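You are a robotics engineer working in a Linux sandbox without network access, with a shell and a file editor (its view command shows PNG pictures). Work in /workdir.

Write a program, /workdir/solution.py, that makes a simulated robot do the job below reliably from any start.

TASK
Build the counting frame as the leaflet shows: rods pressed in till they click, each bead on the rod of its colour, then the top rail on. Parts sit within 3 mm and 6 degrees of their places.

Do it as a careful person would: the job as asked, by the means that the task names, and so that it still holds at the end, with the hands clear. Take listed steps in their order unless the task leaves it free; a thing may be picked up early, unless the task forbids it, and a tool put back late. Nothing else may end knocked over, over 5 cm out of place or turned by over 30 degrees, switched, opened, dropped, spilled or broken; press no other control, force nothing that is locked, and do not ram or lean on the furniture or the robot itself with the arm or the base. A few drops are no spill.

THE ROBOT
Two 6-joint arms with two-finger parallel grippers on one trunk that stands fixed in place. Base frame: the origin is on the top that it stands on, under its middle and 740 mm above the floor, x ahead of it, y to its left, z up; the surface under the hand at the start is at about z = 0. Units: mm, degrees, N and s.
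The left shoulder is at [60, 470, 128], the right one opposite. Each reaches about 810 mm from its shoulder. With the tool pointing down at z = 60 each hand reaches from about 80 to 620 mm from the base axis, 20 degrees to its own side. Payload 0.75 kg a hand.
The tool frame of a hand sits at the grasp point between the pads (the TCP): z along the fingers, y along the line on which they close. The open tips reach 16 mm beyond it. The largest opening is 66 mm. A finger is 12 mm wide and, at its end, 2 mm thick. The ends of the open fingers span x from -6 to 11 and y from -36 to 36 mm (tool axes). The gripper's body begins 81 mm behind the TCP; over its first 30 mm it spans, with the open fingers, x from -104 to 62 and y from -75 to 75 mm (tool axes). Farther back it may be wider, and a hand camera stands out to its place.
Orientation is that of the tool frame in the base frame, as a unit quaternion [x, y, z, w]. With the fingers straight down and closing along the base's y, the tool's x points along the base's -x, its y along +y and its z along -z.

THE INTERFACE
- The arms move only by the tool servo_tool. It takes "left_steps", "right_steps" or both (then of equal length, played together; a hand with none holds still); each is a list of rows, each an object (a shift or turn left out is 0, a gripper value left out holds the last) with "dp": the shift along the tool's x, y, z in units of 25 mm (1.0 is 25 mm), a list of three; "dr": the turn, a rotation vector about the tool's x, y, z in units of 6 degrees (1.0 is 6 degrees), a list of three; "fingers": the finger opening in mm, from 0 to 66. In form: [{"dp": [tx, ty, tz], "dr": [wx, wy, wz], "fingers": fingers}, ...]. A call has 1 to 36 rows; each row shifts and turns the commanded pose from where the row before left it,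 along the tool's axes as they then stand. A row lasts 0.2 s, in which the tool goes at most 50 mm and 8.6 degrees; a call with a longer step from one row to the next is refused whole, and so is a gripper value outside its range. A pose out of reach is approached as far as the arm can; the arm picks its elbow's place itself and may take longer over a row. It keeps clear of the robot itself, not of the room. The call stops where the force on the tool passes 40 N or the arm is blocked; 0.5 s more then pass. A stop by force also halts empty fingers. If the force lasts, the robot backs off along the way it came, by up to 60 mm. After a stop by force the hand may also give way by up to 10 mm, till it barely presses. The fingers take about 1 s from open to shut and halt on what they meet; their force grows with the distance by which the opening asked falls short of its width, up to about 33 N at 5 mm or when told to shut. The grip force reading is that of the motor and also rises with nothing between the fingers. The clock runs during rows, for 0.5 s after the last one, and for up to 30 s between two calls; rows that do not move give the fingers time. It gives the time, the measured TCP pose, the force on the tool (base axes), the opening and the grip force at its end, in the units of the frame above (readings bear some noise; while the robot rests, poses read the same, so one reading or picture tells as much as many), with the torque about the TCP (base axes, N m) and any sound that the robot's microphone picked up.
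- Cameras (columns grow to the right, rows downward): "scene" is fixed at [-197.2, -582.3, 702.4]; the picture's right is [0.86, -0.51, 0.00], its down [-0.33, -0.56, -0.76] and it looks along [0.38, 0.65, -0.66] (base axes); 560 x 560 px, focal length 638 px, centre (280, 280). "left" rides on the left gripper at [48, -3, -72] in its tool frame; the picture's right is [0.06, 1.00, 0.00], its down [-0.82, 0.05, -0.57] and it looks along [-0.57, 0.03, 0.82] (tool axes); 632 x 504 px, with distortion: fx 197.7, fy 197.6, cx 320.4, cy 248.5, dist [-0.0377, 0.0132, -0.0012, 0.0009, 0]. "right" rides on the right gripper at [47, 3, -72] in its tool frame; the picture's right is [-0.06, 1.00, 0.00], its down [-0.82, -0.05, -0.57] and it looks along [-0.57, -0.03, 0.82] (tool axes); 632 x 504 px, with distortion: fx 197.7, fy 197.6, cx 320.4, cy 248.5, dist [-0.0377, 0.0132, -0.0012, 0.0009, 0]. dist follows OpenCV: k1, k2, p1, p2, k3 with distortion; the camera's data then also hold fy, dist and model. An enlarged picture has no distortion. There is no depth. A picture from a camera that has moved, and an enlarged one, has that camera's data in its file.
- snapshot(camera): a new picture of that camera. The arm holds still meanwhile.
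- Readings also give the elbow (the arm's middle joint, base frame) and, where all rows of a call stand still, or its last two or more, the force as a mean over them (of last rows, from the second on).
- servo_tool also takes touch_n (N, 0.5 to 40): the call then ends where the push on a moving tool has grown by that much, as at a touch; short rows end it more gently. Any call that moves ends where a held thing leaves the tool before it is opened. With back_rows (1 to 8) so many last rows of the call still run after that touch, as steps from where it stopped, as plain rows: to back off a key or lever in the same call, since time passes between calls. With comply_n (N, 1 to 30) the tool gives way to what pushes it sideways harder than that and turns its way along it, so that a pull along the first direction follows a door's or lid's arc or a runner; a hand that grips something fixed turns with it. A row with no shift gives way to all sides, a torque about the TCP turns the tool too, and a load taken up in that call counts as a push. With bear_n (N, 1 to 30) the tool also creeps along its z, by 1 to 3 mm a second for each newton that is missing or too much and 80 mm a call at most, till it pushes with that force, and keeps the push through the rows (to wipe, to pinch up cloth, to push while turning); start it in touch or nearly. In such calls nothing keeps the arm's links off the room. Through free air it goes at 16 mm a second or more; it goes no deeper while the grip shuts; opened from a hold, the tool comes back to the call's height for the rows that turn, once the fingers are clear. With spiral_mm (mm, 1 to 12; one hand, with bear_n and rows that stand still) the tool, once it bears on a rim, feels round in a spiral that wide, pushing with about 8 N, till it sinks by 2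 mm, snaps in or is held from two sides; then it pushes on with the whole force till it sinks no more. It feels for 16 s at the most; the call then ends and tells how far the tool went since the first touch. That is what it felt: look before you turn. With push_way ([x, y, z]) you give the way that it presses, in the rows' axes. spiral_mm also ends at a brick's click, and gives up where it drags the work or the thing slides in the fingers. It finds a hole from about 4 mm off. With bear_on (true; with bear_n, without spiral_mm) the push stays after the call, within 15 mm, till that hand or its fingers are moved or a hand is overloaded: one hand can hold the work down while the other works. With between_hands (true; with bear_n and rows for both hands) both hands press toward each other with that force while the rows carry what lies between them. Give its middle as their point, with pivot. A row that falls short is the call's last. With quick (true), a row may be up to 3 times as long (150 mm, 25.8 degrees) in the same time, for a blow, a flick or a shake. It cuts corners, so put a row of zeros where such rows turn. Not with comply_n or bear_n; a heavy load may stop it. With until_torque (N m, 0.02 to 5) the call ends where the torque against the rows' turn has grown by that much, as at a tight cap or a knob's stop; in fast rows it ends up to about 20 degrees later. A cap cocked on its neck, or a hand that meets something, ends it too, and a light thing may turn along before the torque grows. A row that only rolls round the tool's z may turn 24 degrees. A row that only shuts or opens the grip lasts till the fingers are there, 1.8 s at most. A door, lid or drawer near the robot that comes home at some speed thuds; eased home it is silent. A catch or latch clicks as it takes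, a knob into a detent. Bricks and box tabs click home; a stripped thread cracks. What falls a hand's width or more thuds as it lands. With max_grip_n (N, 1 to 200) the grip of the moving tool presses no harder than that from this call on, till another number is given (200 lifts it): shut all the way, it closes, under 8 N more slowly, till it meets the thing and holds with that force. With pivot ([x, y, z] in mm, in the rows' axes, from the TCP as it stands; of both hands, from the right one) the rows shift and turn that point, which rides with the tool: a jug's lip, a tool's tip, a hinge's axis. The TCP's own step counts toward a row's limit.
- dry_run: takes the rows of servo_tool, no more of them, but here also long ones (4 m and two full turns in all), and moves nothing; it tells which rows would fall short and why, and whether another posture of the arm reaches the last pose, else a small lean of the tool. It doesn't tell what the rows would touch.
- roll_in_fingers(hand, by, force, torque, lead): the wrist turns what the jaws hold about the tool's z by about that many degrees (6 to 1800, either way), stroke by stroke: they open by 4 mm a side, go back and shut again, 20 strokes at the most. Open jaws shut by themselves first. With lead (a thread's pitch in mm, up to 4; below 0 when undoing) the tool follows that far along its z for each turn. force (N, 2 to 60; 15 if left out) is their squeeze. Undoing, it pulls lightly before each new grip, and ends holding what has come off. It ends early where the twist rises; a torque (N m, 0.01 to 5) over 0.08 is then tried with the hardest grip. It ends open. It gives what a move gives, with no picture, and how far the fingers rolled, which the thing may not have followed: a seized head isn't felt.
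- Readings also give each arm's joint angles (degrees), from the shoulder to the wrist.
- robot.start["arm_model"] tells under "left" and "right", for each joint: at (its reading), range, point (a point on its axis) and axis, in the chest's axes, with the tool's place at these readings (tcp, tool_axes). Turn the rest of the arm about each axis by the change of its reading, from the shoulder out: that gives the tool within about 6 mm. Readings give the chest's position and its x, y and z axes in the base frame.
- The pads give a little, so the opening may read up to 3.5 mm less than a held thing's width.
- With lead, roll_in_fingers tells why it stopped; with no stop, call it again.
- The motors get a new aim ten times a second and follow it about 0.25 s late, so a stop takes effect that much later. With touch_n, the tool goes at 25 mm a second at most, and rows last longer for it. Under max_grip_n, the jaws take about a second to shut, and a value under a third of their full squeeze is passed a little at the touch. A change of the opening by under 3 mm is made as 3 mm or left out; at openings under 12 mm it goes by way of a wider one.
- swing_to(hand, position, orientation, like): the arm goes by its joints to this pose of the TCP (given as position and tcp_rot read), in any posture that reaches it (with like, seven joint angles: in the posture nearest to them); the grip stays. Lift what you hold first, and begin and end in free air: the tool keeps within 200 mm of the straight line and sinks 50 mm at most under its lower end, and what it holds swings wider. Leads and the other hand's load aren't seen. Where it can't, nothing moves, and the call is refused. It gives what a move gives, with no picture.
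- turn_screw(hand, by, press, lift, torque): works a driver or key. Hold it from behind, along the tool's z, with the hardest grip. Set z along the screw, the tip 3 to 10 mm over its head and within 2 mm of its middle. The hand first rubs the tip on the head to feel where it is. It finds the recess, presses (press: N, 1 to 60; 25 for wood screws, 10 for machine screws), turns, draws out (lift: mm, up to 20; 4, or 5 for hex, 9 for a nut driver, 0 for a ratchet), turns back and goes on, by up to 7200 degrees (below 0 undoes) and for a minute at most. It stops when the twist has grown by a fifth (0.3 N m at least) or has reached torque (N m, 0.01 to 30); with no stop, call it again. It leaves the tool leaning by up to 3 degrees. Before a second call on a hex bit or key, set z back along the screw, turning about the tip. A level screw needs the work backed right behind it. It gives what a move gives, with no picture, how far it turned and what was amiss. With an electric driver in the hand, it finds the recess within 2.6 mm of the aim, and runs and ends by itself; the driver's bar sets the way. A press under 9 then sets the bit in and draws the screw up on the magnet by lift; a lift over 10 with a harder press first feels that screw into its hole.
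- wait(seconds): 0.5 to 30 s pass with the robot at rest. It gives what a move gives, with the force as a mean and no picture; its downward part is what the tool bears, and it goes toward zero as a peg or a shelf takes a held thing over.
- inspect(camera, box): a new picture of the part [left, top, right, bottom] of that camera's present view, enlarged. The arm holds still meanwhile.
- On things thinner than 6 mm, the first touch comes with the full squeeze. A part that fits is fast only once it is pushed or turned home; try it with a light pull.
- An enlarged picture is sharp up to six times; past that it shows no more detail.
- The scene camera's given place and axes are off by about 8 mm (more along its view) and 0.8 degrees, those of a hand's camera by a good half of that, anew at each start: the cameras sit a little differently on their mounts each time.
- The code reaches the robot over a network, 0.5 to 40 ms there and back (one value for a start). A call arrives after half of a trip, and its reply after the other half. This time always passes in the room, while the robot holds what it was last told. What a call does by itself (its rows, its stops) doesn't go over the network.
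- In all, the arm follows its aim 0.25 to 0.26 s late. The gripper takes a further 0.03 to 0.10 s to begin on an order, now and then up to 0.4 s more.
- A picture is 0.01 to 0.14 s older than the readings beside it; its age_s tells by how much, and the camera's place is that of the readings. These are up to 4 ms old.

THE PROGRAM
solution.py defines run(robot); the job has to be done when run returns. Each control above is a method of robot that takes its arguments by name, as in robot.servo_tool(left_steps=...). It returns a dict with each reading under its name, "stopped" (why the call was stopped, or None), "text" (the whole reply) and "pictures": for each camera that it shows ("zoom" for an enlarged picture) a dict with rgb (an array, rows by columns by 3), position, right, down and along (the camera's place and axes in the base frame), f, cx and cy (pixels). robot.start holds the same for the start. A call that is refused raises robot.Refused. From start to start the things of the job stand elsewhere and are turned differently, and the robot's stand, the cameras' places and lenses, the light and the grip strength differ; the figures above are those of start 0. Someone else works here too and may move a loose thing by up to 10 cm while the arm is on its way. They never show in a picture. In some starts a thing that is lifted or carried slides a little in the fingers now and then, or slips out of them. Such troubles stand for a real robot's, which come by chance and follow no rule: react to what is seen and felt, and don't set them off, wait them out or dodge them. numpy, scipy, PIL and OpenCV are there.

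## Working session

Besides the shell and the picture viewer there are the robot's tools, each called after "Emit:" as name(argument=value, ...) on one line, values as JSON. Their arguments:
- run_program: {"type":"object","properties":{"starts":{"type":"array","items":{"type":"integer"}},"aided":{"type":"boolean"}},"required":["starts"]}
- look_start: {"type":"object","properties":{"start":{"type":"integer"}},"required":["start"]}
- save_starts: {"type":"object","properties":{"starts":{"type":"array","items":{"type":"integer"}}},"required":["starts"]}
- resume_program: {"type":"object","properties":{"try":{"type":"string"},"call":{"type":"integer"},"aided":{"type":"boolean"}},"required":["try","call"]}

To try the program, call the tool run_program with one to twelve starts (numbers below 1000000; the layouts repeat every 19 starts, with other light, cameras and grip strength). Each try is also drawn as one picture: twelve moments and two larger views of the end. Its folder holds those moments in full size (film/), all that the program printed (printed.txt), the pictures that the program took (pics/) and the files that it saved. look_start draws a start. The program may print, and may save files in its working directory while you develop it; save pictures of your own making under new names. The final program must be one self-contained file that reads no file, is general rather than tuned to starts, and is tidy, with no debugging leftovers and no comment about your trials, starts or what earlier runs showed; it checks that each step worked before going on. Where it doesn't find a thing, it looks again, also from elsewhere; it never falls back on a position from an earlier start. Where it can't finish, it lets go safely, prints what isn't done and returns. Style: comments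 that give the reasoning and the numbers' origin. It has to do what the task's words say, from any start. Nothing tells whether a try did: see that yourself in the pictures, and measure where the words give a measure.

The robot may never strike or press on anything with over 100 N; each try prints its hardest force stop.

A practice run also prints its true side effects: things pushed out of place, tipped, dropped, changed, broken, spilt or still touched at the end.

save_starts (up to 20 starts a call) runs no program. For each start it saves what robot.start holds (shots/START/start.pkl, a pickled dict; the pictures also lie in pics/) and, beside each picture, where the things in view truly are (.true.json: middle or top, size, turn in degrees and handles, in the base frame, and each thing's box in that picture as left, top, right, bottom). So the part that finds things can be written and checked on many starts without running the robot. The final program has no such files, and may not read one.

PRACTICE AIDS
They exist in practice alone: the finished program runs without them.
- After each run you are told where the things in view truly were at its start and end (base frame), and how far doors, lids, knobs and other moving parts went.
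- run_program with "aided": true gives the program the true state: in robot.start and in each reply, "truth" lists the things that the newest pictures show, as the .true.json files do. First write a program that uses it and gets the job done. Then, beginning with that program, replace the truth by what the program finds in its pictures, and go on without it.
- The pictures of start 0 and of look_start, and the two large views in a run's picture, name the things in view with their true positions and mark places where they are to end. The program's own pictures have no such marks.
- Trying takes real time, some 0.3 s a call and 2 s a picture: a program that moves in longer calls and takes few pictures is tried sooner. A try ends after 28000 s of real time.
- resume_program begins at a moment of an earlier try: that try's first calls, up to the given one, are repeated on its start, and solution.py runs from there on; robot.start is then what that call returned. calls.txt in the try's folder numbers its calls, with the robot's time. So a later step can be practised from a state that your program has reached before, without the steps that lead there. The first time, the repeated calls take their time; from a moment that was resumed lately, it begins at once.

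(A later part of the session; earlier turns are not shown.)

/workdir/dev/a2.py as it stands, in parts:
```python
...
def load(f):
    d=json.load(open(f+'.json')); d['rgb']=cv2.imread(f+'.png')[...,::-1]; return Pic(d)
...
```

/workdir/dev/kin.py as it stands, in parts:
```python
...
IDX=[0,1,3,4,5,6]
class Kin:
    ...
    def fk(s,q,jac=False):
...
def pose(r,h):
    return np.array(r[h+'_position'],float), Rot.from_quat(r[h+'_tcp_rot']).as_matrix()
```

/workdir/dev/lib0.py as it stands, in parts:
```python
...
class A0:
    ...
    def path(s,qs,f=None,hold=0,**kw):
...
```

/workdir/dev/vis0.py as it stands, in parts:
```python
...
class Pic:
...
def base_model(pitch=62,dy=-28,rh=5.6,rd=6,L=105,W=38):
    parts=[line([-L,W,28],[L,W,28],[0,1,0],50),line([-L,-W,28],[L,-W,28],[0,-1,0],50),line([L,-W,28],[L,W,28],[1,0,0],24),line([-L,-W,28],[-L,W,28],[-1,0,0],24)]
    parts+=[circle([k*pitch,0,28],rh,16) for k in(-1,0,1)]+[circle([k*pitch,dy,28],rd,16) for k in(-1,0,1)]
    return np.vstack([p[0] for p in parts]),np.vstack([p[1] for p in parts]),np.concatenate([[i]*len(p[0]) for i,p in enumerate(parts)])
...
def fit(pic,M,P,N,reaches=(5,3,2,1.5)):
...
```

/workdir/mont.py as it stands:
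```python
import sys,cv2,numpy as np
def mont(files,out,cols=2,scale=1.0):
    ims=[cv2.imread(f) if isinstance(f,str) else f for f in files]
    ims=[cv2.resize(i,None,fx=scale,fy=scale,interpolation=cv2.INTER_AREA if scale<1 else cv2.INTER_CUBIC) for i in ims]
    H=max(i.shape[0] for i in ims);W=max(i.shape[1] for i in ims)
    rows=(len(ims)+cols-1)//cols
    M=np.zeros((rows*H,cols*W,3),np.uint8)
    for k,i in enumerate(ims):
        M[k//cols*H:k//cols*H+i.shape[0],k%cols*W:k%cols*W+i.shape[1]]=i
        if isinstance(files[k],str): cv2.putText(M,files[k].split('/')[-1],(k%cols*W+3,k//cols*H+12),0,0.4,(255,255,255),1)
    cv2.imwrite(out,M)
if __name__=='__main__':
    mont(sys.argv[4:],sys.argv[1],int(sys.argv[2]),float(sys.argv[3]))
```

```bash
cd /workdir; head -22 runs/005_start1/printed.txt | cut -c1-330; cat > dev/a4.py <<'EOF'
import sys,pickle; sys.path.insert(0,'dev')
from kin import *
from vis0 import *
np.set_printoptions(precision=2,suppress=True,linewidth=250)
S=pickle.load(open('runs/005_start1/log.pkl','rb'))
k=Kin(S['start'],'left'); F=S['fric']
Q=np.array([np.array(f['r']['left_joint angles'])[IDX] for f in F]); QC=np.array([f['qc'] for f in F])
W=np.array([np.r_[f['r']['left_contact_force'],f['r']['left_moment']] for f in F])
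X=np.array([f['r']['left_position'] for f in F])
i=1
for j in range(6):
    n=48 if j==1 else 30
    print('joint',j,'q0',Q[i-1,j]); print(' q ',' '.join('%.1f'%v for v in Q[i-1:i+n,j]-Q[i-1,j])); print(' e ',' '.join('%.1f'%v for v in QC[i-1:i+n,j]-Q[i-1:i+n,j])); 
    p,R,J,A,P=k.fk(Q[i],True); 
    if j<5: print(' qp',' '.join('%.2f'%v for v in (X[i-1:i+n]-X[i-1])@J[:3,j]/(J[:3,j]@J[:3,j])))
    print(' tau',' '.join('%.1f'%v for v in W[i-1:i+n,:3]@np.cross(A[j],P[4]-P[j])/1000+W[i-1:i+n,3:]@A[j]), 'others',np.ptp(Q[i-1:i+n],axis=0))
    i+=n
EOF
python3 dev/a4.py
```

```text
swing dp [  2.2  -1.6 -15.6] dr [2.12 1.16 0.51] e [ 0.16 -2.33  0.28 -0.   -0.29 -0.38] [7.1, -14.3, 3.3] [0.28, 0.21, 0.01] 1.5 None
['right_elbow: [109.1, -413.0, 424.0]', 'chest position: [-0.1, -0.0, 127.8]', 'chest axes: [[1.0, 0.0, 0.0], [0.0, 1.0, 0.0], [0.0, 0.0, 1.0]]']
still dp [  1.9  -1.2 -16. ] dr [2.12 1.16 0.51] e [ 0.16 -2.23  0.08 -0.   -0.19 -0.38] [7.5, -13.3, 3.9] [0.29, 0.2, 0.03] 2.2 None
swing dp [  1.3  -1.2 -15.6] dr [2.12 1.16 0.51] e [ 0.09 -2.11  0.02 -0.   -0.26 -0.44] [8.4, -13.6, 5.1] [0.29, 0.18, 0.06] 3.0 None
['right_elbow: [109.1, -413.0, 424.0]', 'chest position: [-0.1, -0.0, 127.8]', 'chest axes: [[1.0, 0.0, 0.0], [0.0, 1.0, 0.0], [0.0, 0.0, 1.0]]']
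swing dp [  1.3  -0.3 -12.7] dr [1.85 0.92 0.51] e [ 0.16 -1.84  0.15 -0.   -0.37 -0.28] [7.5, -11.5, 4.7] [0.3, 0.17, 0.01] 3.7 None
['right_elbow: [109.1, -413.0, 424.0]', 'chest position: [-0.1, -0.0, 127.8]', 'chest axes: [[1.0, 0.0, 0.0], [0.0, 1.0, 0.0], [0.0, 0.0, 1.0]]']
still dp [  1.3  -0.4 -12.8] dr [1.75 0.97 0.51] e [ 0.16 -1.84  0.05 -0.   -0.27 -0.28] [7.3, -11.0, 3.8] [0.28, 0.21, 0.05] 4.5 None
swing dp [-0.7  1.2 -8.3] dr [ 1.57  0.91 -0.21] e [ 0.08 -1.73  0.26 -0.09 -0.18  0.33] [5.6, -11.1, -1.5] [0.23, 0.18, 0.04] 150.4 None
['right_elbow: [108.9, -412.2, 424.0]', 'chest position: [-0.1, -0.0, 127.8]', 'chest axes: [[1.0, 0.0, 0.0], [0.0, 1.0, 0.0], [0.0, 0.0, 1.0]]']
above dp [-0.2  1.3 -1.7] dr [ 0.3   0.11 -0.05] e [ 0.08 -0.19 -0.27  0.01  0.11  0.13] [-0.5, 2.3, 3.4] [0.05, 0.06, 0.06] 152.2 None
  ! ["stopped in row 9 (left hand): the force on the tool changed by as much as was asked; the commanded pose now lies on the row's line, as far along as the tool got"]
touch dp [ 0.1  1.1 14. ] dr [ 0.2   0.16 -0.05] e [ 0.18  2.16  0.7  -0.09 -3.01  0.23] [-1.0, 1.4, -0.2] [-0.32, -0.24, -0.01] 154.6 stopped in row 9 (left hand): the force on the tool changed by as much as was asked; the commanded pose now lies on the row's line, as far along as the tool got
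still dp [-0.3  0.5 -0. ] dr [ 0.  0. -0.] e [ 0.03  0.06 -0.07 -0.02  0.01 -0.01] [1.7, -3.1, 0.2] [-0.11, -0.1, -0.03] 155.3 None
still dp [-0.3  0.5 -0. ] dr [ 0.  0. -0.] e [ 0.03  0.06 -0.07 -0.02  0.01 -0.01] [1.0, -3.2, 0.1] [-0.08, -0.11, -0.05] 156.0 None
up dp [-2.9  5.1 -7.1] dr [ 1.77  0.82 -0.  ] e [-0.07 -1.14 -0.4   0.07 -0.46 -0.2 ] [0.4, 1.8, -8.0] [-0.27, -0.13, -0.01] 157.0 None
down dp [-1.6 -1.1  5.6] dr [-0.05 -0.1  -0.  ] e [-0.47  0.78  0.39  0.17 -1.07 -0.51] [2.3, -1.8, 6.5] [0.29, 0.12, -0.04] 157.7 None
swing dp [ -4.    5.3 -12.2] dr [ 1.97  0.98 -0.05] e [-0.22 -1.63 -0.94  0.01  0.42 -0.27] [-1.9, 1.0, -7.4] [-0.28, -0.15, 0.02] 158.5 None
['right_elbow: [108.9, -412.2, 424.0]', 'chest position: [-0.1, -0.0, 127.8]', 'chest axes: [[1.0, 0.0, 0.0], [0.0, 1.0, 0.0], [0.0, 0.0, 1.0]]']
above dp [-0.8 -0.3  0.7] dr [ 0.1  -0.05  0.1 ] e [-0.22  0.06  0.11  0.11 -0.32 -0.27] [1.2, -2.2, 5.7] [0.32, 0.1, 0.0] 159.2 None
z 33.3 dp [-0.5 -0.6  0.3] dr [ 0.1  -0.05 -0.05] e [-0.22 -0.08  0.15  0.11 -0.23 -0.27] [-0.4, -2.0, 5.5] [0.31, 0.18, 0.0] 160.0 None
z 30.9 dp [-0.4 -0.7 -0.1] dr [ 0.1  -0.05 -0.05] e [-0.12 -0.21  0.2   0.11 -0.14 -0.27] [-0.1, -2.7, 5.5] [0.31, 0.13, 0.03] 160.7 None
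joint 0 q0 61.8
 q  0.0 0.1 0.4 0.4 0.8 0.8 0.8 1.0 1.3 1.5 1.5 1.5 1.5 1.5 1.3 1.1 0.9 0.8 0.8 0.6 0.5 0.3 0.1 0.1 0.2 0.2 0.3 0.3 0.5 0.7 0.9
 e  0.2 0.2 0.1 0.2 -0.0 0.1 0.3 0.2 0.1 0.0 0.2 0.0 -0.1 -0.3 -0.2 -0.2 -0.1 -0.2 -0.3 -0.3 -0.3 -0.3 -0.2 -0.1 -0.0 0.1 0.2 0.3 0.3 0.2 0.2
 qp 0.00 0.10 0.36 0.37 0.63 0.78 0.82 0.97 1.26 1.40 1.41 1.41 1.43 1.41 1.23 1.02 0.89 0.75 0.75 0.50 0.42 0.28 0.09 0.03 0.07 0.13 0.18 0.25 0.48 0.66 0.84
 tau -0.6 -0.3 -0.1 -0.6 -1.0 0.5 -0.7 -0.0 -0.3 -0.3 0.0 -0.2 0.2 0.0 -0.0 0.2 0.1 0.3 0.2 0.6 0.3 0.5 0.2 -0.2 -0.1 -0.3 -0.2 -0.4 -0.5 -0.6 -0.4 others [1.5 0.4 0.5 0.2 0.5 0.3]
joint 1 q0 13.3
 q  0.0 0.0 0.0 0.0 0.0 0.0 0.1 0.6 0.6 1.0 1.2 1.2 1.2 1.2 1.2 1.2 1.2 1.2 1.2 1.0 0.9 0.7 0.6 0.2 -0.1 -0.4 -0.7 -1.0 -1.1 -1.6 -1.8 -1.9 -1.9 -1.9 -1.9 -1.9 -1.9 -1.9 -1.9 -1.3 -1.3 -1.0 -0.7 -0.4 0.0 0.1 0.1 0.6 0.7
 e  -1.4 -1.2 -0.9 -0.7 -0.4 -0.2 -0.0 -0.3 -0.0 -0.2 -0.1 -0.4 -0.6 -0.9 -1.1 -1.4 -1.6 -1.9 -2.1 -2.2 -2.3 -2.4 -2.5 -2.4 -2.3 -2.3 -2.2 -2.2 -2.3 -2.1 -2.1 -1.8 -1.5 -1.3 -1.0 -0.8 -0.5 -0.3 -0.0 -0.4 -0.1 -0.2 -0.2 -0.3 -0.4 -0.3 -0.0 -0.3 -0.1
 qp 0.00 -0.03 -0.02 -0.01 -0.00 0.02 0.10 0.53 0.55 1.01 1.17 1.17 1.10 0.95 0.94 0.93 0.94 0.94 0.94 0.79 0.67 0.53 0.34 -0.02 -0.31 -0.66 -0.94 -1.16 -1.28 -1.81 -1.94 -1.94 -1.98 -1.80 -1.80 -1.80 -1.80 -1.80 -1.75 -1.26 -1.20 -0.93 -0.62 -0.40 -0.07 -0.00 0.03 0.54 0.63
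 tau 0.8 0.6 0.5 -0.4 -0.6 -1.0 -1.8 -1.4 -1.3 -1.2 -1.7 -1.4 -1.5 -1.4 -0.7 0.7 1.6 2.7 2.3 2.5 2.6 3.6 3.0 2.4 3.3 2.8 2.6 3.1 3.1 2.4 2.7 2.6 1.6 1.2 0.5 0.0 -0.3 -0.9 -1.4 -1.1 -1.6 -1.5 -1.2 -1.3 -1.4 -1.8 -1.5 -1.7 -1.4 others [0.1 3.1 0.6 0.3 0.5 0.4]
joint 2 q0 82.1
 q  0.0 0.1 0.3 0.3 0.3 0.7 0.7 0.8 0.9 1.0 1.2 1.2 1.2 1.2 1.2 1.2 1.1 1.0 0.9 0.6 0.5 0.3 -0.2 -0.2 -0.2 -0.1 0.3 0.3 0.3 0.3 0.6
 e  -0.2 -0.2 -0.2 -0.1 0.1 -0.2 -0.0 0.0 0.1 0.1 0.1 -0.1 -0.2 -0.4 -0.5 -0.7 -0.7 -0.8 -0.8 -0.7 -0.7 -0.7 -0.3 -0.2 -0.0 0.0 -0.2 -0.1 0.1 0.2 0.1
 qp 0.00 0.06 0.40 0.42 0.45 0.82 0.86 0.97 1.06 1.14 1.39 1.42 1.44 1.47 1.46 1.42 1.35 1.21 1.11 0.91 0.82 0.55 0.18 0.18 0.15 0.19 0.60 0.63 0.67 0.69 0.99
 tau -0.4 -1.7 0.1 -1.0 -1.0 -1.3 -0.9 -1.4 -1.0 -1.2 -1.2 -1.4 0.2 0.6 0.9 1.6 1.7 0.9 1.2 1.8 1.6 0.9 1.0 0.3 -0.9 -0.5 -0.2 -0.7 0.0 -0.9 -1.5 others [0.  0.5 1.4 0.2 0.3 0.2]
joint 3 q0 0.0
 q  0.0 0.0 0.0 0.3 0.3 0.5 0.5 0.8 0.8 1.0 1.2 1.3 1.3 1.1 1.1 0.9 0.7 0.7 0.5 0.5 -0.1 -0.1 -0.1 -0.1 -0.1 0.1 0.1 0.2 0.4 0.4 0.6
 e  -0.0 0.1 0.3 0.1 0.3 0.2 0.4 0.2 0.4 0.3 0.3 0.0 -0.1 -0.1 -0.2 -0.2 -0.1 -0.3 -0.2 -0.4 0.1 -0.1 -0.2 -0.1 0.1 0.0 0.2 0.2 0.2 0.3 0.3
 qp 0.00 -0.04 -0.04 0.27 0.29 0.54 0.73 0.94 0.96 1.23 1.48 1.51 1.49 1.35 1.32 1.08 0.91 0.87 0.67 0.65 0.05 0.06 0.06 0.05 0.04 0.29 0.29 0.31 0.54 0.54 0.84
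 tau -0.1 -0.1 -0.1 -0.1 -0.1 -0.1 -0.1 -0.1 -0.1 -0.1 -0.1 -0.1 -0.1 0.0 0.0 0.1 0.1 0.1 0.1 0.1 0.1 0.1 0.1 0.1 0.0 -0.1 -0.1 -0.1 -0.1 -0.1 -0.1 others [0.1 0.2 0.2 1.4 0.2 0.2]
joint 4 q0 86.4
 q  0.0 0.0 0.0 0.2 0.3 0.3 0.6 0.6 0.9 0.9 0.9 0.9 1.0 1.0 1.0 1.0 0.7 0.7 0.7 0.5 0.5 0.2 0.2 0.2 0.2 0.1 0.1 0.7 0.6 0.6 0.7
 e  -0.1 0.1 0.2 0.2 0.2 0.4 0.2 0.4 0.2 0.4 0.5 0.4 0.1 -0.0 -0.2 -0.3 -0.2 -0.3 -0.5 -0.4 -0.6 -0.4 -0.6 -0.4 -0.3 -0.0 0.1 -0.3 -0.1 0.1 0.1
 qp 0.00 -0.00 0.01 0.16 0.26 0.30 0.60 0.62 0.94 0.94 0.97 1.00 1.01 1.00 1.00 0.97 0.76 0.73 0.71 0.37 0.35 0.10 0.09 0.09 0.09 0.02 0.02 0.51 0.47 0.51 0.55
 tau -0.1 -0.0 0.1 -0.4 -0.3 -0.4 -0.3 -0.4 -0.4 -0.3 -0.0 -0.1 -0.4 -0.4 0.0 -0.1 0.4 0.3 0.2 0.4 0.4 0.1 0.3 0.3 0.3 0.4 0.4 -0.1 0.3 0.3 -0.3 others [0.1 0.1 0.2 0.2 1.  0. ]
joint 5 q0 2.1
 q  0.0 0.1 0.1 0.1 0.3 0.3 0.3 0.5 0.5 0.9 1.2 1.2 1.2 1.2 1.2 1.2 1.1 0.9 0.8 0.8 0.1 0.1 0.1 0.1 0.1 0.1 0.1 0.1 0.4 0.4 0.4
 e  -0.2 -0.1 0.0 0.2 0.1 0.3 0.4 0.4 0.5 0.3 0.1 -0.0 -0.2 -0.3 -0.5 -0.6 -0.7 -0.6 -0.7 -0.8 -0.3 -0.4 -0.6 -0.4 -0.3 -0.1 0.0 0.2 0.0 0.2 0.3
 tau -0.0 -0.0 -0.0 -0.0 -0.0 -0.0 -0.0 -0.0 -0.0 -0.0 -0.0 -0.0 -0.0 0.0 0.0 0.0 0.0 0.0 0.0 0.0 0.0 -0.0 0.1 0.0 -0.0 0.0 0.0 0.0 -0.0 -0.0 -0.0 others [0.2 0.  0.2 0.3 0.2 1.2]
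```

```bash
cd /workdir
cat > dev/a5.py <<'EOF'
import sys,pickle; sys.path.insert(0,'dev')
from kin import *
from vis0 import *
np.set_printoptions(precision=2,suppress=True,linewidth=250)
for run in ('runs/003_start6','runs/003_start18'):
  D=pickle.load(open(run+'/log.pkl','rb'))
  for h in('left','right'):
    k=Kin(D['start'],h); o=[e for e in D['log'] if e['h']==h and 'pic' in e]
    A=[];b=[];A2=[];b2=[];b3=[]
    for e in o:
        p,R=pose(e['r'],h); c=np.array(e['pic']['position']); A.append(np.c_[R,np.eye(3)]); b.append(c-p)
        pf,Rf=k.fk(np.array(e['r'][h+'_joint angles'])[IDX]); b2.append(c-pf); b3.append(p-pf)
    A=np.vstack(A);b=np.ravel(b);b2=np.ravel(b2)
    x=np.linalg.lstsq(A,b,rcond=None)[0]; print(h,x,(A@x-b).reshape(-1,3).std(0)); 
    x=np.linalg.lstsq(A,b2,rcond=None)[0]; print('  fk',x,(A@x-b2).reshape(-1,3).std(0),'tcp-fk',np.mean(b3,0),np.std(b3,0))
    if h=='left': print((A@np.linalg.lstsq(A,b,rcond=None)[0]-b).reshape(-1,3)[:24].T)
D=pickle.load(open('runs/003_start6/log.pkl','rb')); O=pickle.load(open('runs/003_start6/pnp.pkl','rb'))
P,N,G=base_model()
for gam in (1,1.5,2.2):
  for h in ('left','right'):
    RES=[]
    for e in [o for o in O if o['h']==h][:6]:
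        pic=Pic(D['log'][e['i']]['pic']); pic.img=255*(pic.img/255)**gam*1.5
        M,res,ed,ok=fit(pic,e['M'],P,N); RES.append(res)
    RES=np.array(RES); print(gam,h,np.array([np.nanmedian(RES[:,G==g]) for g in range(10)]),np.nanmedian(np.abs(RES)).round(3),M[:3,3])
EOF
python3 dev/a5.py
```

```text
left [ 47.5   -2.74 -71.41   0.37   0.63   0.69] [0.17 0.16 0.13]
  fk [ 47.41  -2.83 -71.66   0.24   0.76   0.57] [0.26 0.2  0.31] tcp-fk [-0.08  0.04  0.13] [0.28 0.17 0.31]
[[ 0.24  0.32 -0.03  0.15  0.37 -0.15  0.   -0.1  -0.11 -0.03 -0.28  0.   -0.05  0.05 -0.25 -0.15  0.25  0.05 -0.15  0.05 -0.05  0.05 -0.09  0.11]
 [-0.08 -0.02 -0.24  0.27 -0.28  0.18 -0.04 -0.14 -0.06 -0.04  0.04  0.05  0.08  0.18  0.18  0.18 -0.02 -0.32 -0.22 -0.12 -0.17  0.13  0.27  0.15]
 [ 0.03 -0.04  0.18 -0.07 -0.23 -0.01 -0.07 -0.07  0.01 -0.02 -0.15 -0.07  0.09 -0.21 -0.01  0.09 -0.01 -0.01  0.09  0.09  0.2   0.1  -0.09 -0.07]]
right [ 47.49   2.83 -71.58   0.5    0.76   0.08] [0.18 0.15 0.15]
  fk [ 47.54   2.87 -71.37   0.31   0.77   0.41] [0.3  0.21 0.28] tcp-fk [-0.2   0.03  0.12] [0.3  0.19 0.3 ]
left [ 47.52  -2.93 -71.87  -0.46  -0.59   0.27] [0.15 0.18 0.15]
  fk [ 47.47  -2.86 -71.65  -0.5   -0.75   0.43] [0.25 0.17 0.3 ] tcp-fk [ 0.01 -0.11 -0.07] [0.23 0.17 0.29]
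[[ 0.05  0.   -0.21  0.12  0.16  0.01 -0.2  -0.2  -0.2  -0.36  0.03  0.07  0.26  0.06 -0.04 -0.14 -0.14 -0.04  0.06 -0.04  0.21  0.31  0.02 -0.08]
 [-0.    0.04  0.01  0.02 -0.12 -0.26  0.02  0.02 -0.08 -0.07  0.05  0.    0.03 -0.16 -0.36  0.24 -0.06 -0.26 -0.06  0.14  0.28  0.18 -0.22  0.23]
 [-0.28 -0.17  0.29 -0.01 -0.04  0.04 -0.14 -0.14 -0.14 -0.06  0.02  0.11  0.07 -0.05 -0.05 -0.25  0.15 -0.05 -0.05  0.25  0.05  0.15 -0.13 -0.13]]
right [ 47.52   2.8  -71.47  -0.6   -0.7    0.2 ] [0.16 0.14 0.16]
  fk [ 47.44   2.85 -71.7   -0.62  -0.87  -0.01] [0.35 0.21 0.36] tcp-fk [ 0.02 -0.12  0.01] [0.32 0.18 0.34]
1 left [-0.05 -0.05  0.03  0.01  0.4   0.44  0.27  0.26  0.35  0.34] 0.097 [ -11.71 -129.33  252.82]
1 right [-0.07 -0.09  0.07 -0.    0.7   0.69  0.46  0.33  0.44  0.35] 0.147 [  27.06 -147.38  250.28]
1.5 left [-0.03 -0.02  0.    0.01  0.16  0.23  0.14  0.18  0.23  0.15] 0.067 [ -11.77 -129.55  253.04]
1.5 right [-0.03 -0.03  0.02  0.01  0.3   0.31  0.25  0.27  0.32  0.16] 0.092 [  27.03 -147.8   250.67]
2.2 left [ 0.03  0.05 -0.03 -0.01 -0.07  0.02  0.01  0.12  0.1   0.12] 0.065 [ -11.81 -129.76  253.3 ]
2.2 right [ 0.04  0.05 -0.04 -0.01 -0.02  0.01  0.02  0.19  0.12  0.14] 0.068 [  26.88 -148.16  251.17]
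```

```bash
cd /workdir; mkdir -p src; cat > src/10_geom.py <<'EOF'
import cv2
import numpy as np
from scipy.ndimage import gaussian_filter1d
from scipy.optimize import least_squares
from scipy.spatial.transform import Rotation

# ------------------------------------------------------------------ geometry
# Lengths are in mm and angles in degrees; a pose is a 4 x 4 matrix.

UP = np.array([0.0, 0.0, 1.0])


def pose(rot=None, pos=(0, 0, 0)):
    rot = np.eye(3) if rot is None else np.asarray(rot)
    pos = np.asarray(pos, float)
    out = np.zeros(np.broadcast_shapes(rot.shape[:-2], pos.shape[:-1]) + (4, 4))
    out[..., :3, :3], out[..., :3, 3], out[..., 3, 3] = rot, pos, 1
    return out


def inv(m):
    return np.linalg.inv(m)


def apply(m, points):
    return np.asarray(points, float) @ m[:3, :3].T + m[:3, 3]


def turn(vec):
    """Rotation matrix (or a stack of them) of a rotation vector."""
    return Rotation.from_rotvec(vec, degrees=True).as_matrix()


def turn_of(rot):
    return Rotation.from_matrix(rot).as_rotvec(degrees=True)


def nudge(x):
    """Pose of a small shift x[:3] and turn x[3:]."""
    return pose(turn(x[3:]), x[:3])


def flat(x, y, yaw, z=0.0):
    """Pose of a thing that stands level."""
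    return pose(turn(UP * yaw), (x, y, z))


def shifted(m, by):
    return pose(pos=by) @ m


def yaw_of(m):
    return np.degrees(np.arctan2(m[1, 0], m[0, 0]))


def unit(v):
    return v / (np.linalg.norm(v, axis=-1, keepdims=True) + 1e-12)


def wrap(angle):
    return (angle + 180) % 360 - 180


def angle_about(axis, u, v):
    """Signed turn about axis that takes u to v."""
    along = (u @ axis) * (v @ axis)
    return np.degrees(np.arctan2(np.cross(u, v) @ axis, np.sum(u * v, -1) - along))


def angle_between(u, v):
    return np.degrees(np.arccos(np.clip(np.sum(unit(u) * unit(v), -1), -1, 1)))


def downward(heading, lean=0.0):
    """Tool axes with the fingers down and the camera looking toward heading;
    with lean, the fingers point that far toward heading as well."""
    return turn(UP * heading) @ turn([0, -lean, 0]) @ np.diag([-1.0, 1.0, -1.0])


def between(a, b, step=25.0, swing=7.0):
    """Poses along the straight way from a (left out) to b."""
    vec = turn_of(a[:3, :3].T @ b[:3, :3])
    way = b[:3, 3] - a[:3, 3]
    count = int(max(np.linalg.norm(way) / step, np.linalg.norm(vec) / swing)) + 1
    share = np.arange(1, count + 1)[:, None] / count
    return pose(a[:3, :3] @ turn(share * vec), a[:3, 3] + share * way)


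class Trouble(Exception):
    """A step did not work; the caller may look again and retry."""

EOF
cat > src/20_arm.py <<'EOF'

# ------------------------------------------------------------------ the arms

JOINTS = [0, 1, 3, 4, 5, 6]   # the third of the seven readings has no range


class Chain:
    """Kinematics of one arm, from robot.start["arm_model"]."""

    def __init__(self, start, side):
        model = start["arm_model"][side]
        chest = pose(Rotation.from_matrix(np.array(start["chest axes"]).T).as_matrix(),
                     start["chest position"])
        self.at = np.array(model["at"])[JOINTS]
        self.limits = np.array(model["range"])[JOINTS]
        self.points = apply(chest, np.array(model["point"])[JOINTS])
        self.axes = unit(np.array(model["axis"])[JOINTS] @ chest[:3, :3].T)
        self.home = chest @ pose(Rotation.from_matrix(np.array(model["tool_axes"]).T).as_matrix(),
                                 model["tcp"])
        self.shoulder = self.points[1]

    def spin(self, joint, angle):
        return turn(np.multiply.outer(angle - self.at[joint], self.axes[joint]))

    def forward(self, q):
        m = np.eye(4)
        for j, point in enumerate(self.points):
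            rot = self.spin(j, np.asarray(q)[..., j])
            m = m @ pose(rot, point - rot @ point)
        return m @ self.home

    def inverse(self, tool):
        """Joint angles for a pose or a stack of poses, elbow up and wrist bent
        down as at the start. The three wrist axes meet in one point, so that
        point fixes the first three joints. Out of reach, the elbow comes out
        straight, which in_range refuses."""
        tools = tool.reshape(-1, 4, 4)
        shoulder, elbow, wrist = self.points[[1, 2, 4]]
        upper, fore = np.linalg.norm(elbow - shoulder), np.linalg.norm(wrist - elbow)
        goal = (tools @ np.append(apply(inv(self.home), wrist), 1))[:, :3] - shoulder

        def inner_angle(span):
            return np.degrees(np.arccos(np.clip(
                (upper ** 2 + fore ** 2 - span ** 2) / (2 * upper * fore), -1, 1)))

        q = np.tile(self.at, (len(tools), 1))
        q[:, 0] += angle_about(self.axes[0], wrist - shoulder, goal)
        q[:, 2] += inner_angle(np.linalg.norm(wrist - shoulder)) - inner_angle(np.linalg.norm(goal, axis=1))
        folded = elbow - shoulder + self.spin(2, q[:, 2]) @ (wrist - elbow)
        q[:, 1] += angle_about(self.axes[1], folded, np.einsum("nji,nj->ni", self.spin(0, q[:, 0]), goal))
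        arm = self.spin(0, q[:, 0]) @ self.spin(1, q[:, 1]) @ self.spin(2, q[:, 2])
        rest = arm.transpose(0, 2, 1) @ tools[:, :3, :3]
        home_x, _, home_z = self.home[:3, :3].T
        q[:, 3] += angle_about(self.axes[3], home_z, rest[:, :, 2])
        q[:, 4] += angle_between(wrist - elbow, rest[:, :, 2]) - angle_between(wrist - elbow, home_z)
        rest = (self.spin(3, q[:, 3]) @ self.spin(4, q[:, 4])).transpose(0, 2, 1) @ rest
        q[:, 5] += angle_about(self.axes[5], home_x, rest[:, :, 0])
        return wrap(q).reshape(tool.shape[:-2] + (6,))

    def in_range(self, q):
        """The joints keep 5 degrees from their ends (their play is up to 3),
        and elbow and wrist stay bent, away from their singular postures."""
        inside = np.all((q > self.limits[:, 0] + 5) & (q < self.limits[:, 1] - 5), -1)
        return inside & (q[..., 2] > 22) & (q[..., 4] > 15)

    def jacobian(self, q, point=(0, 0, 0)):
        """Shift of a point of the tool and turn of the tool per degree of each joint."""
        now, moved = self.forward(q), self.forward(q + 0.01 * np.eye(6))
        shift = (moved @ np.append(point, 1))[:, :3] - apply(now, point)
        return np.hstack([shift, turn_of(moved[:, :3, :3] @ now[:3, :3].T)]).T / 0.01


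class Arm:
    """One arm: its readings, its true pose, and moves that allow for its play."""

    def __init__(self, robot, side):
        self.robot, self.side = robot, side
        self.sign = 1 if side == "left" else -1
        self.chain = Chain(robot.start, side)
        self.zero = np.zeros(6)       # true minus read joint angles, set by calibrate
        self.read(robot.start)
        camera = robot.start["pictures"][side]
        axes = Rotation.from_matrix(np.array([camera[k] for k in ("right", "down", "along")]).T)
        self.mount = inv(self.chain.home) @ pose(axes.as_matrix(), camera["position"])
        # Friction keeps each joint this far behind its command while it turns
        # down (row 0) or up (row 1); the shoulder also sags. Learnt on the way.
        self.lag = np.array([[-0.25, -2.0, -0.7, -0.25, -0.35, -0.4],
                             [0.2, -0.1, 0.15, 0.25, 0.25, 0.3]])
        self.command, self.in_step = self.q.copy(), False

    def read(self, reply):
        """Joint readings come in steps of 0.1 degrees, which is 0.9 mm at the
        hand; the TCP reading (0.1 mm) refines them."""
        self.reply = reply
        q = np.array(reply[self.side + "_joint angles"])[JOINTS]
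        now = self.chain.forward(q)
        rot = Rotation.from_quat(reply[self.side + "_tcp_rot"]).as_matrix()
        miss = np.r_[reply[self.side + "_position"] - now[:3, 3], turn_of(rot @ now[:3, :3].T)]
        weight = 1 / np.array([0.1, 0.1, 0.1, 0.05, 0.05, 0.05])
        system = np.vstack([self.chain.jacobian(q) * weight[:, None], np.eye(6) / 0.04])
        self.q = q + np.linalg.lstsq(system, np.r_[miss * weight, np.zeros(6)], rcond=None)[0]
        self.width = reply[self.side + "_width"]
        self.force = np.array(reply[self.side + "_contact_force"])

    @property
    def tool(self):
        return self.chain.forward(self.q + self.zero)

    def joints_for(self, tool):
        return self.chain.inverse(tool) - self.zero

    def reaches(self, tool):
        return self.chain.in_range(self.joints_for(tool))

    def send(self, commands, fingers=None, rest=0, **options):
        """Play joint commands as rows, one row each unless it would be too long."""
        last, rows = self.chain.forward(self.command), []
        for goal in self.chain.forward(np.array(commands)):
            for nxt in between(last, goal, step=45, swing=8.4):
                change = inv(last) @ nxt
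                rows.append({"dp": (change[:3, 3] / 25).tolist(),
                             "dr": (turn_of(change[:3, :3]) / 6).tolist()})
                last = nxt
        if fingers is not None:
            rows[0]["fingers"] = float(fingers)
        rows += [{}] * rest
        for first in range(0, len(rows), 36):
            reply = self.robot.servo_tool(**{self.side + "_steps": rows[first:first + 36]}, **options)
            self.read(reply)
            if reply["stopped"] or "out of reach" in reply["text"]:
                # The robot has put its command back to about where the tool is.
                self.command, self.in_step = self.q.copy(), False
                return False
        self.command = np.array(commands[-1])
        return True

    def get_in_step(self):
        """Rows are relative to a command that is never read out; swing_to sets
        it outright. For free air only."""
        if not self.in_step:
            goal = self.chain.forward(self.q + self.lag.mean(0))
            self.command = self.q + self.lag.mean(0)
            self.read(self.robot.swing_to(hand=self.side, position=goal[:3, 3].tolist(),
                                          orientation=Rotation.from_matrix(goal[:3, :3]).as_quat().tolist()))
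            self.in_step = True

    def follow(self, path, learn=True, **options):
        """Go through joint angles, each joint commanded ahead by its lag. A
        joint that is already in place keeps its command and so stays put."""
        start, reached, command, commands = self.q, self.q, self.command, []
        way = np.zeros(6, int)
        for q in path:
            moves = np.abs(q - reached) > 0.06
            way = np.where(moves, q > reached, way)
            command = np.where(moves, q + self.lag[way, range(6)], command)
            reached = np.where(moves, q, reached)
            commands.append(command)
        done = self.send(commands, **options)
        if done and learn and self.in_step:
            steady = (self.q - start) * (2 * way - 1) > 0.3
            error = self.command - self.q - self.lag[way, range(6)]
            self.lag[way, range(6)] += np.where(steady, 0.5 * error, 0)
        return done

    def move(self, goal, step=25.0, **options):
        """Straight move of the tool to a true pose."""
        path = self.joints_for(between(self.tool, goal, step))
        return self.follow(path, **options)

    def grip(self, opening, rest=1, **options):
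        return self.send([self.command], fingers=opening, rest=rest, **options)

EOF
cat > dev/e4.py <<'EOF'
import pickle
def slim(r): return {k:v for k,v in r.items() if k not in('pictures','truth')}
def run(robot):
    np.set_printoptions(precision=2,suppress=True,linewidth=200)
    L=Arm(robot,'left');R=Arm(robot,'right')
    R.get_in_step(); R.move(pose(downward(0),[250,-400,300]))
    L.get_in_step()
    print(L.joints_for(L.chain.forward(L.q))-L.q)
    tip=np.array([0,0,100.])
    for p in ([250,200,230],[260,40,200]):
        G=pose(downward(-60),p); L.move(G); q=L.joints_for(G); dirs=np.sign(L.joints_for(shifted(G,[0,0,-5]))-q)*[0,1,1,0,1,0]+[1,0,0,1,0,1]
        print('dirs',dirs,'lag',L.lag)
        for back,n in ((1.0,1),(1.5,3),(0.6,2)):
            out=[]
            lag=L.lag[(dirs>0)*1,range(6)].copy(); lag2=L.lag[(dirs<0)*1,range(6)].copy()
            for i in range(10):
                qq=q+0.04*i
                L.send([qq-dirs*back+lag2]*3+[qq-dirs*back+lag]+[qq-dirs*back*(1-(k+1)/n)+lag for k in range(n)],rest=1)
                out.append(np.r_[L.q-qq,apply(L.tool,tip)-apply(L.chain.forward(qq),tip)])
            out=np.array(out); print(back,n,'mean',out.mean(0),'std',out.std(0))
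        out=[]
        for i in range(8):
            G2=shifted(G,np.random.uniform(-3,3,3)*[1,1,0]); q2=L.joints_for(G2); es=[]
            for k in range(5):
                L.follow([q2]); es.append(np.linalg.norm((apply(L.tool,tip)-apply(G2,tip))[:2]))
            print('direct',np.array(es))
        for step in (2,5):
            L.move(shifted(G,[0,0,20]));L.move(G); es=[]
            for k in range(10):
                G2=shifted(G,[0,0,-step*(k+1)]); L.move(G2,step=2.5); es.append(apply(L.tool,tip)-apply(G2,tip))
            print(np.array(es).T)
EOF
cat src/10_geom.py src/20_arm.py dev/e4.py > solution.py
```

```text
(no output)
```

Emit:
run_program(starts=[1])

```text
start 1: the program ran to its end; ended at 226 s after 193 calls; force stops 0; side effects: none; picture: runs/006_start1/film.png
truly, at the start (base frame, mm): counting frame base middle [257.0, 55.0, 14.0], turned 99.0 degrees; top rail middle [238.0, 320.0, 7.0], turned 40.0 degrees; bead middle [250.0, -138.0, 12.0], turned -94.0 degrees; bead middle [243.0, -193.0, 12.0], turned -94.0 degrees; bead middle [240.0, -249.0, 12.0], turned -94.0 degrees; bead middle [304.0, -139.0, 12.0], turned -94.0 degrees; bead middle [305.0, -195.0, 12.0], turned -94.0 degrees; bead middle [297.0, -256.0, 12.0], turned -94.0 degrees; bead middle [367.0, -143.0, 12.0], turned -94.0 degrees; bead middle [362.0, -204.0, 12.0], turned -94.0 degrees; bead middle [356.0, -259.0, 12.0], turned -94.0 degrees; rod middle [386.0, 223.0, 69.0], turned -103.0 degrees; rod middle [375.0, 175.0, 69.0], turned -103.0 degrees; rod middle [363.0, 126.0, 69.0], turned -103.0 degrees; rod block middle [375.0, 175.0, 14.0], turned -103.0 degrees; bead tray middle [302.0, -197.0, 6.0], turned -94.0 degrees
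truly, at the end (base frame, mm): counting frame base middle [257.0, 55.0, 14.0], turned 99.0 degrees; top rail middle [238.0, 320.0, 7.0], turned 40.0 degrees; bead middle [250.0, -138.0, 12.0], turned -94.0 degrees; bead middle [243.0, -193.0, 12.0], turned -94.0 degrees; bead middle [240.0, -249.0, 12.0], turned -94.0 degrees; bead middle [304.0, -139.0, 12.0], turned -94.0 degrees; bead middle [305.0, -195.0, 12.0], turned -94.0 degrees; bead middle [297.0, -256.0, 12.0], turned -94.0 degrees; bead middle [367.0, -143.0, 12.0], turned -94.0 degrees; bead middle [362.0, -204.0, 12.0], turned -94.0 degrees; bead middle [356.0, -259.0, 12.0], turned -94.0 degrees; rod middle [386.0, 223.0, 69.0], turned -103.0 degrees; rod middle [375.0, 175.0, 69.0], turned -103.0 degrees; rod middle [363.0, 126.0, 69.0], turned -103.0 degrees; rod block middle [375.0, 175.0, 14.0], turned -103.0 degrees; bead tray middle [302.0, -197.0, 6.0], turned -94.0 degrees
[-0.  0. -0.  0. -0. -0.]
dirs [ 1.  1.  1.  1. -1.  1.] lag [[-0.25 -1.88 -0.7  -0.25 -0.23 -0.34]
 [ 0.2  -0.1   0.12  0.14  0.25  0.3 ]]
1.0 1 mean [ 0.09 -0.11  0.11 -0.06  0.01  0.07 -0.52  0.46  0.04] std [0.13 0.18 0.3  0.08 0.17 0.14 0.76 0.73 0.76]
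1.5 3 mean [ 0.16  0.19 -0.17 -0.18 -0.09  0.21  0.8  -1.07 -0.26] std [0.15 0.18 0.26 0.12 0.14 0.16 0.97 0.76 0.64]
0.6 2 mean [ 0.16  0.15 -0.02 -0.18 -0.11  0.18  0.41 -0.56 -0.73] std [0.13 0.15 0.17 0.12 0.12 0.14 0.72 0.54 0.68]
direct [0.77 0.33 2.25 1.88 1.23]
direct [0.5  0.46 0.81 1.22 1.6 ]
direct [0.21 0.2  1.37 1.46 1.45]
direct [3.13 2.04 1.89 2.07 2.52]
direct [0.42 0.61 1.25 1.22 1.09]
direct [1.66 0.58 0.84 0.97 1.27]
direct [1.62 1.32 1.06 0.22 1.08]
direct [1.19 1.14 1.04 1.06 0.96]
[[ 1.83 -0.38 -0.62 -0.61 -1.16  0.2  -0.24 -0.74 -0.11 -0.7 ]
 [-1.11 -0.8  -0.62 -0.37  0.87 -0.49  1.05  0.62  0.98 -0.41]
 [ 1.37  0.24 -0.74 -0.17 -1.43 -0.61 -2.01 -0.83  0.01  0.75]]
[[-0.07 -0.24  0.24 -0.94 -0.57 -0.17  0.76 -0.2  -0.19 -0.8 ]
 [-0.71 -0.53  0.05 -0.24 -0.57 -0.6  -1.44 -0.26 -0.26  1.23]
 [-1.16  1.32  0.24 -0.89  0.48  0.89  1.26 -0.37  0.91  1.19]]
dirs [ 1. -1.  1.  1. -1.  1.] lag [[-0.1  -1.84 -0.96  0.07 -0.29 -0.23]
 [ 0.24 -0.16  0.34  0.14  0.36  0.35]]
1.0 1 mean [ 0.11  0.85 -0.05 -0.15  0.05  0.15 -0.37  0.42 -6.78] std [0.16 0.16 0.3  0.17 0.16 0.19 1.07 0.82 0.81]
1.5 3 mean [ 0.1   1.14 -0.44 -0.2   0.12  0.29  0.55 -0.67 -7.13] std [0.13 0.16 0.22 0.09 0.17 0.13 0.93 0.92 0.59]
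0.6 2 mean [ 0.24  1.14 -0.67 -0.2   0.31  0.11 -0.45 -1.28 -5.93] std [0.07 0.16 0.29 0.07 0.19 0.07 0.5  0.92 0.95]
direct [2.44 2.02 1.91 1.85 1.7 ]
direct [1.76 0.61 0.36 1.2  1.31]
direct [2.09 1.43 1.4  1.24 0.34]
direct [0.92 0.06 0.48 1.02 1.01]
direct [1.93 2.22 1.23 1.19 1.19]
direct [2.11 1.97 2.95 1.26 1.22]
direct [3.19 2.97 2.8  2.73 2.26]
direct [1.53 2.17 2.19 2.21 2.18]
[[ 0.19  0.41  0.18 -0.01 -0.5  -0.81 -0.7   2.    1.56 -0.22]
 [ 1.83  0.1   0.19 -0.03  0.72  1.53  1.63  0.09  1.07  0.72]
 [-0.6  -0.23 -0.83 -0.02 -0.87  0.   -1.05 -0.54  0.34 -0.14]]
[[-0.91 -1.28 -1.99 -1.5  -1.39 -1.37 -1.22 -1.5  -1.7  -1.33]
 [ 0.09  0.24  0.19 -0.59 -1.26 -1.11 -1.36 -0.71 -1.42 -2.93]
 [ 0.55 -1.14 -0.81  0.12 -1.78 -0.11 -0.62  2.35  1.09  2.09]]
```

```bash
cd /workdir; cat > dev/e5.py <<'EOF'
def run(robot):
    np.set_printoptions(precision=2,suppress=True,linewidth=200)
    L=Arm(robot,'left');R=Arm(robot,'right')
    R.get_in_step(); R.move(pose(downward(0),[250,-400,300]))
    L.get_in_step()
    G=pose(downward(-60),[250,150,230]); L.move(G); q=L.joints_for(G); dirs=np.array([1,1,1,1,-1,1])
    lag=L.lag[(dirs>0)*1,range(6)].copy(); lag2=L.lag[(dirs<0)*1,range(6)].copy()
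    back=1.5;n=3
    out=[]
    for i in range(8):
        L.send([q-dirs*back+lag2]*3+[q-dirs*back+lag]+[q-dirs*back*(1-(k+1)/n)+lag for k in range(n)],rest=1); out.append(L.q-q)
    print('same target\n',np.array(out).T)
    out=[]
    for i in range(4): L.send([L.command]); out.append(L.q-q)
    for i in range(8): L.send([L.command+1e-3*(-1)**i]); out.append(L.q-q)
    print('still, tiny\n',np.array(out).T)
    out=[]
    for i in range(24): L.send([L.command+0.04*dirs]); out.append(np.r_[L.q-q])
    print('ramp .04\n',np.array(out).T)
    out=[]
    mid=(lag+lag2)/2; half=np.abs(lag-lag2)/2
    for i in range(8):
        qq=q+0.05*i
        L.send([qq+mid+(-1)**(k//2)*(half+0.5*(1-k/20)-0.1) for k in range(20)]+[qq+mid],rest=1); out.append(L.q-qq)
    print('ring\n',np.array(out).T)
    out=[]
    for i in range(8):
        qq=q+0.05*i
        L.send([qq+mid+(-1)**k*(half+0.7*(1-k/20)-0.1) for k in range(20)]+[qq+mid],rest=1); out.append(L.q-qq)
    print('ring fast\n',np.array(out).T)
EOF
cat src/10_geom.py src/20_arm.py dev/e5.py > solution.py
```

```text
(no output)
```

Emit:
run_program(starts=[3])

```text
start 3: the program ran to its end; ended at 129 s after 64 calls; force stops 0; side effects: none; picture: runs/007_start3/film.png
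truly, at the start (base frame, mm): counting frame base middle [227.0, 34.0, 14.0], turned -3.0 degrees; top rail middle [115.0, 267.0, 7.0], turned 68.0 degrees; bead middle [205.0, -182.0, 12.0], turned -129.0 degrees; bead middle [167.0, -224.0, 12.0], turned -129.0 degrees; bead middle [133.0, -268.0, 12.0], turned -129.0 degrees; bead middle [248.0, -214.0, 12.0], turned -129.0 degrees; bead middle [218.0, -261.0, 12.0], turned -129.0 degrees; bead middle [176.0, -306.0, 12.0], turned -129.0 degrees; bead middle [298.0, -254.0, 12.0], turned -129.0 degrees; bead middle [259.0, -301.0, 12.0], turned -129.0 degrees; bead middle [223.0, -342.0, 12.0], turned -129.0 degrees; rod middle [246.0, 288.0, 69.0], turned -81.0 degrees; rod middle [254.0, 238.0, 69.0], turned -81.0 degrees; rod middle [261.0, 189.0, 69.0], turned -81.0 degrees; leaflet middle [495.0, -69.0, 133.0], turned -95.0 degrees; rod block middle [254.0, 238.0, 14.0], turned -81.0 degrees
truly, at the end (base frame, mm): counting frame base middle [227.0, 34.0, 14.0], turned -3.0 degrees; top rail middle [115.0, 267.0, 7.0], turned 68.0 degrees; bead middle [205.0, -182.0, 12.0], turned -129.0 degrees; bead middle [167.0, -224.0, 12.0], turned -129.0 degrees; bead middle [133.0, -268.0, 12.0], turned -129.0 degrees; bead middle [248.0, -214.0, 12.0], turned -129.0 degrees; bead middle [218.0, -261.0, 12.0], turned -129.0 degrees; bead middle [176.0, -306.0, 12.0], turned -129.0 degrees; bead middle [298.0, -254.0, 12.0], turned -129.0 degrees; bead middle [259.0, -301.0, 12.0], turned -129.0 degrees; bead middle [223.0, -342.0, 12.0], turned -129.0 degrees; rod middle [246.0, 288.0, 69.0], turned -81.0 degrees; rod middle [254.0, 238.0, 69.0], turned -81.0 degrees; rod middle [261.0, 189.0, 69.0], turned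 -81.0 degrees; rod block middle [254.0, 238.0, 14.0], turned -81.0 degrees; bead tray middle [214.0, -261.0, 6.0], turned -129.0 degrees
same target
 [[-0.07  0.07  0.09  0.13  0.11  0.1   0.17  0.07]
 [-0.12 -0.23 -0.13  0.12 -0.03  0.1  -0.03  0.04]
 [ 0.22  0.23  0.23 -0.06  0.1  -0.03  0.05  0.02]
 [ 0.14  0.08  0.18  0.06 -0.04 -0.13 -0.13  0.08]
 [-0.21 -0.14 -0.1   0.04 -0.14  0.   -0.1  -0.06]
 [ 0.02  0.14  0.21  0.22  0.27  0.33  0.42  0.32]]
still, tiny
 [[ 0.08  0.08  0.11  0.11  0.12  0.12  0.1   0.11  0.11  0.11  0.11  0.13]
 [ 0.05  0.04  0.03  0.04  0.05  0.05  0.05  0.09  0.1   0.08  0.09  0.1 ]
 [ 0.04  0.09  0.11  0.12  0.14  0.14  0.16  0.15  0.15  0.2   0.2   0.21]
 [ 0.08  0.08  0.06  0.06  0.06  0.06  0.05  0.07  0.07  0.07  0.07  0.07]
 [-0.07 -0.1  -0.07 -0.08 -0.08 -0.09 -0.08 -0.04 -0.04 -0.08 -0.08 -0.09]
 [ 0.32  0.32  0.34  0.34  0.34  0.34  0.33  0.3   0.3   0.3   0.3   0.3 ]]
ramp .04
 [[ 0.13  0.19  0.3   0.31  0.3   0.33  0.33  0.34  0.39  0.48  0.57  0.57  0.69  0.69  0.68  0.68  0.69  0.78  0.84  0.84  0.89  0.97  1.13  1.15]
 [ 0.14  0.15  0.16  0.21  0.34  0.53  0.54  0.58  0.64  0.64  0.67  0.67  0.68  0.69  0.94  0.98  0.96  0.96  0.98  1.03  1.06  1.06  1.07  1.38]
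 [ 0.21  0.21  0.2   0.23  0.21  0.23  0.23  0.25  0.21  0.31  0.36  0.41  0.42  0.68  0.7   0.7   0.74  0.76  0.73  0.72  0.8   0.92  1.07  1.05]
 [ 0.07  0.07  0.05  0.17  0.45  0.49  0.49  0.49  0.48  0.48  0.47  0.47  0.48  0.48  0.87  0.87  0.87  0.85  0.88  0.9   0.89  0.88  0.9   1.18]
 [-0.12 -0.12 -0.23 -0.28 -0.25 -0.27 -0.29 -0.31 -0.32 -0.48 -0.51 -0.54 -0.62 -0.82 -0.77 -0.74 -0.79 -0.76 -0.9  -0.86 -0.93 -1.09 -1.19 -1.11]
 [ 0.3   0.43  0.53  0.6   0.6   0.6   0.61  0.61  0.63  0.73  0.82  0.82  0.93  0.93  0.92  0.92  0.92  0.96  1.04  1.04  1.06  1.16  1.34  1.34]]
ring
 [[ 0.02  0.12  0.3   0.15  0.23  0.34  0.31  0.37]
 [ 0.19  0.19  0.06  0.12  0.18  0.01  0.03 -0.07]
 [-0.18 -0.24 -0.09 -0.12 -0.19 -0.04  0.01 -0.03]
 [-0.04 -0.09 -0.14  0.12 -0.02  0.11  0.18  0.31]
 [-0.08 -0.07 -0.11 -0.13  0.01 -0.27 -0.36 -0.27]
 [-0.14  0.19  0.15  0.26  0.35  0.3   0.26  0.19]]
ring fast
 [[ 0.36  0.32  0.34  0.42  0.28  0.34  0.22  0.37]
 [ 0.16  0.15  0.09  0.1  -0.04  0.03  0.04  0.07]
 [ 0.24  0.19  0.03 -0.07 -0.01  0.01 -0.   -0.09]
 [ 0.08  0.18  0.19  0.03  0.26  0.22  0.27  0.13]
 [-0.48 -0.47 -0.44 -0.36 -0.21 -0.44 -0.39 -0.33]
 [ 0.52  0.53  0.51  0.51  0.3   0.36  0.12  0.21]]
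```

```bash
cd /workdir; head -14 runs/007_start3/printed.txt
```

```text
same target
 [[-0.07  0.07  0.09  0.13  0.11  0.1   0.17  0.07]
 [-0.12 -0.23 -0.13  0.12 -0.03  0.1  -0.03  0.04]
 [ 0.22  0.23  0.23 -0.06  0.1  -0.03  0.05  0.02]
 [ 0.14  0.08  0.18  0.06 -0.04 -0.13 -0.13  0.08]
 [-0.21 -0.14 -0.1   0.04 -0.14  0.   -0.1  -0.06]
 [ 0.02  0.14  0.21  0.22  0.27  0.33  0.42  0.32]]
still, tiny
 [[ 0.08  0.08  0.11  0.11  0.12  0.12  0.1   0.11  0.11  0.11  0.11  0.13]
 [ 0.05  0.04  0.03  0.04  0.05  0.05  0.05  0.09  0.1   0.08  0.09  0.1 ]
 [ 0.04  0.09  0.11  0.12  0.14  0.14  0.16  0.15  0.15  0.2   0.2   0.21]
 [ 0.08  0.08  0.06  0.06  0.06  0.06  0.05  0.07  0.07  0.07  0.07  0.07]
 [-0.07 -0.1  -0.07 -0.08 -0.08 -0.09 -0.08 -0.04 -0.04 -0.08 -0.08 -0.09]
 [ 0.32  0.32  0.34  0.34  0.34  0.34  0.33  0.3   0.3   0.3   0.3   0.3 ]]
```

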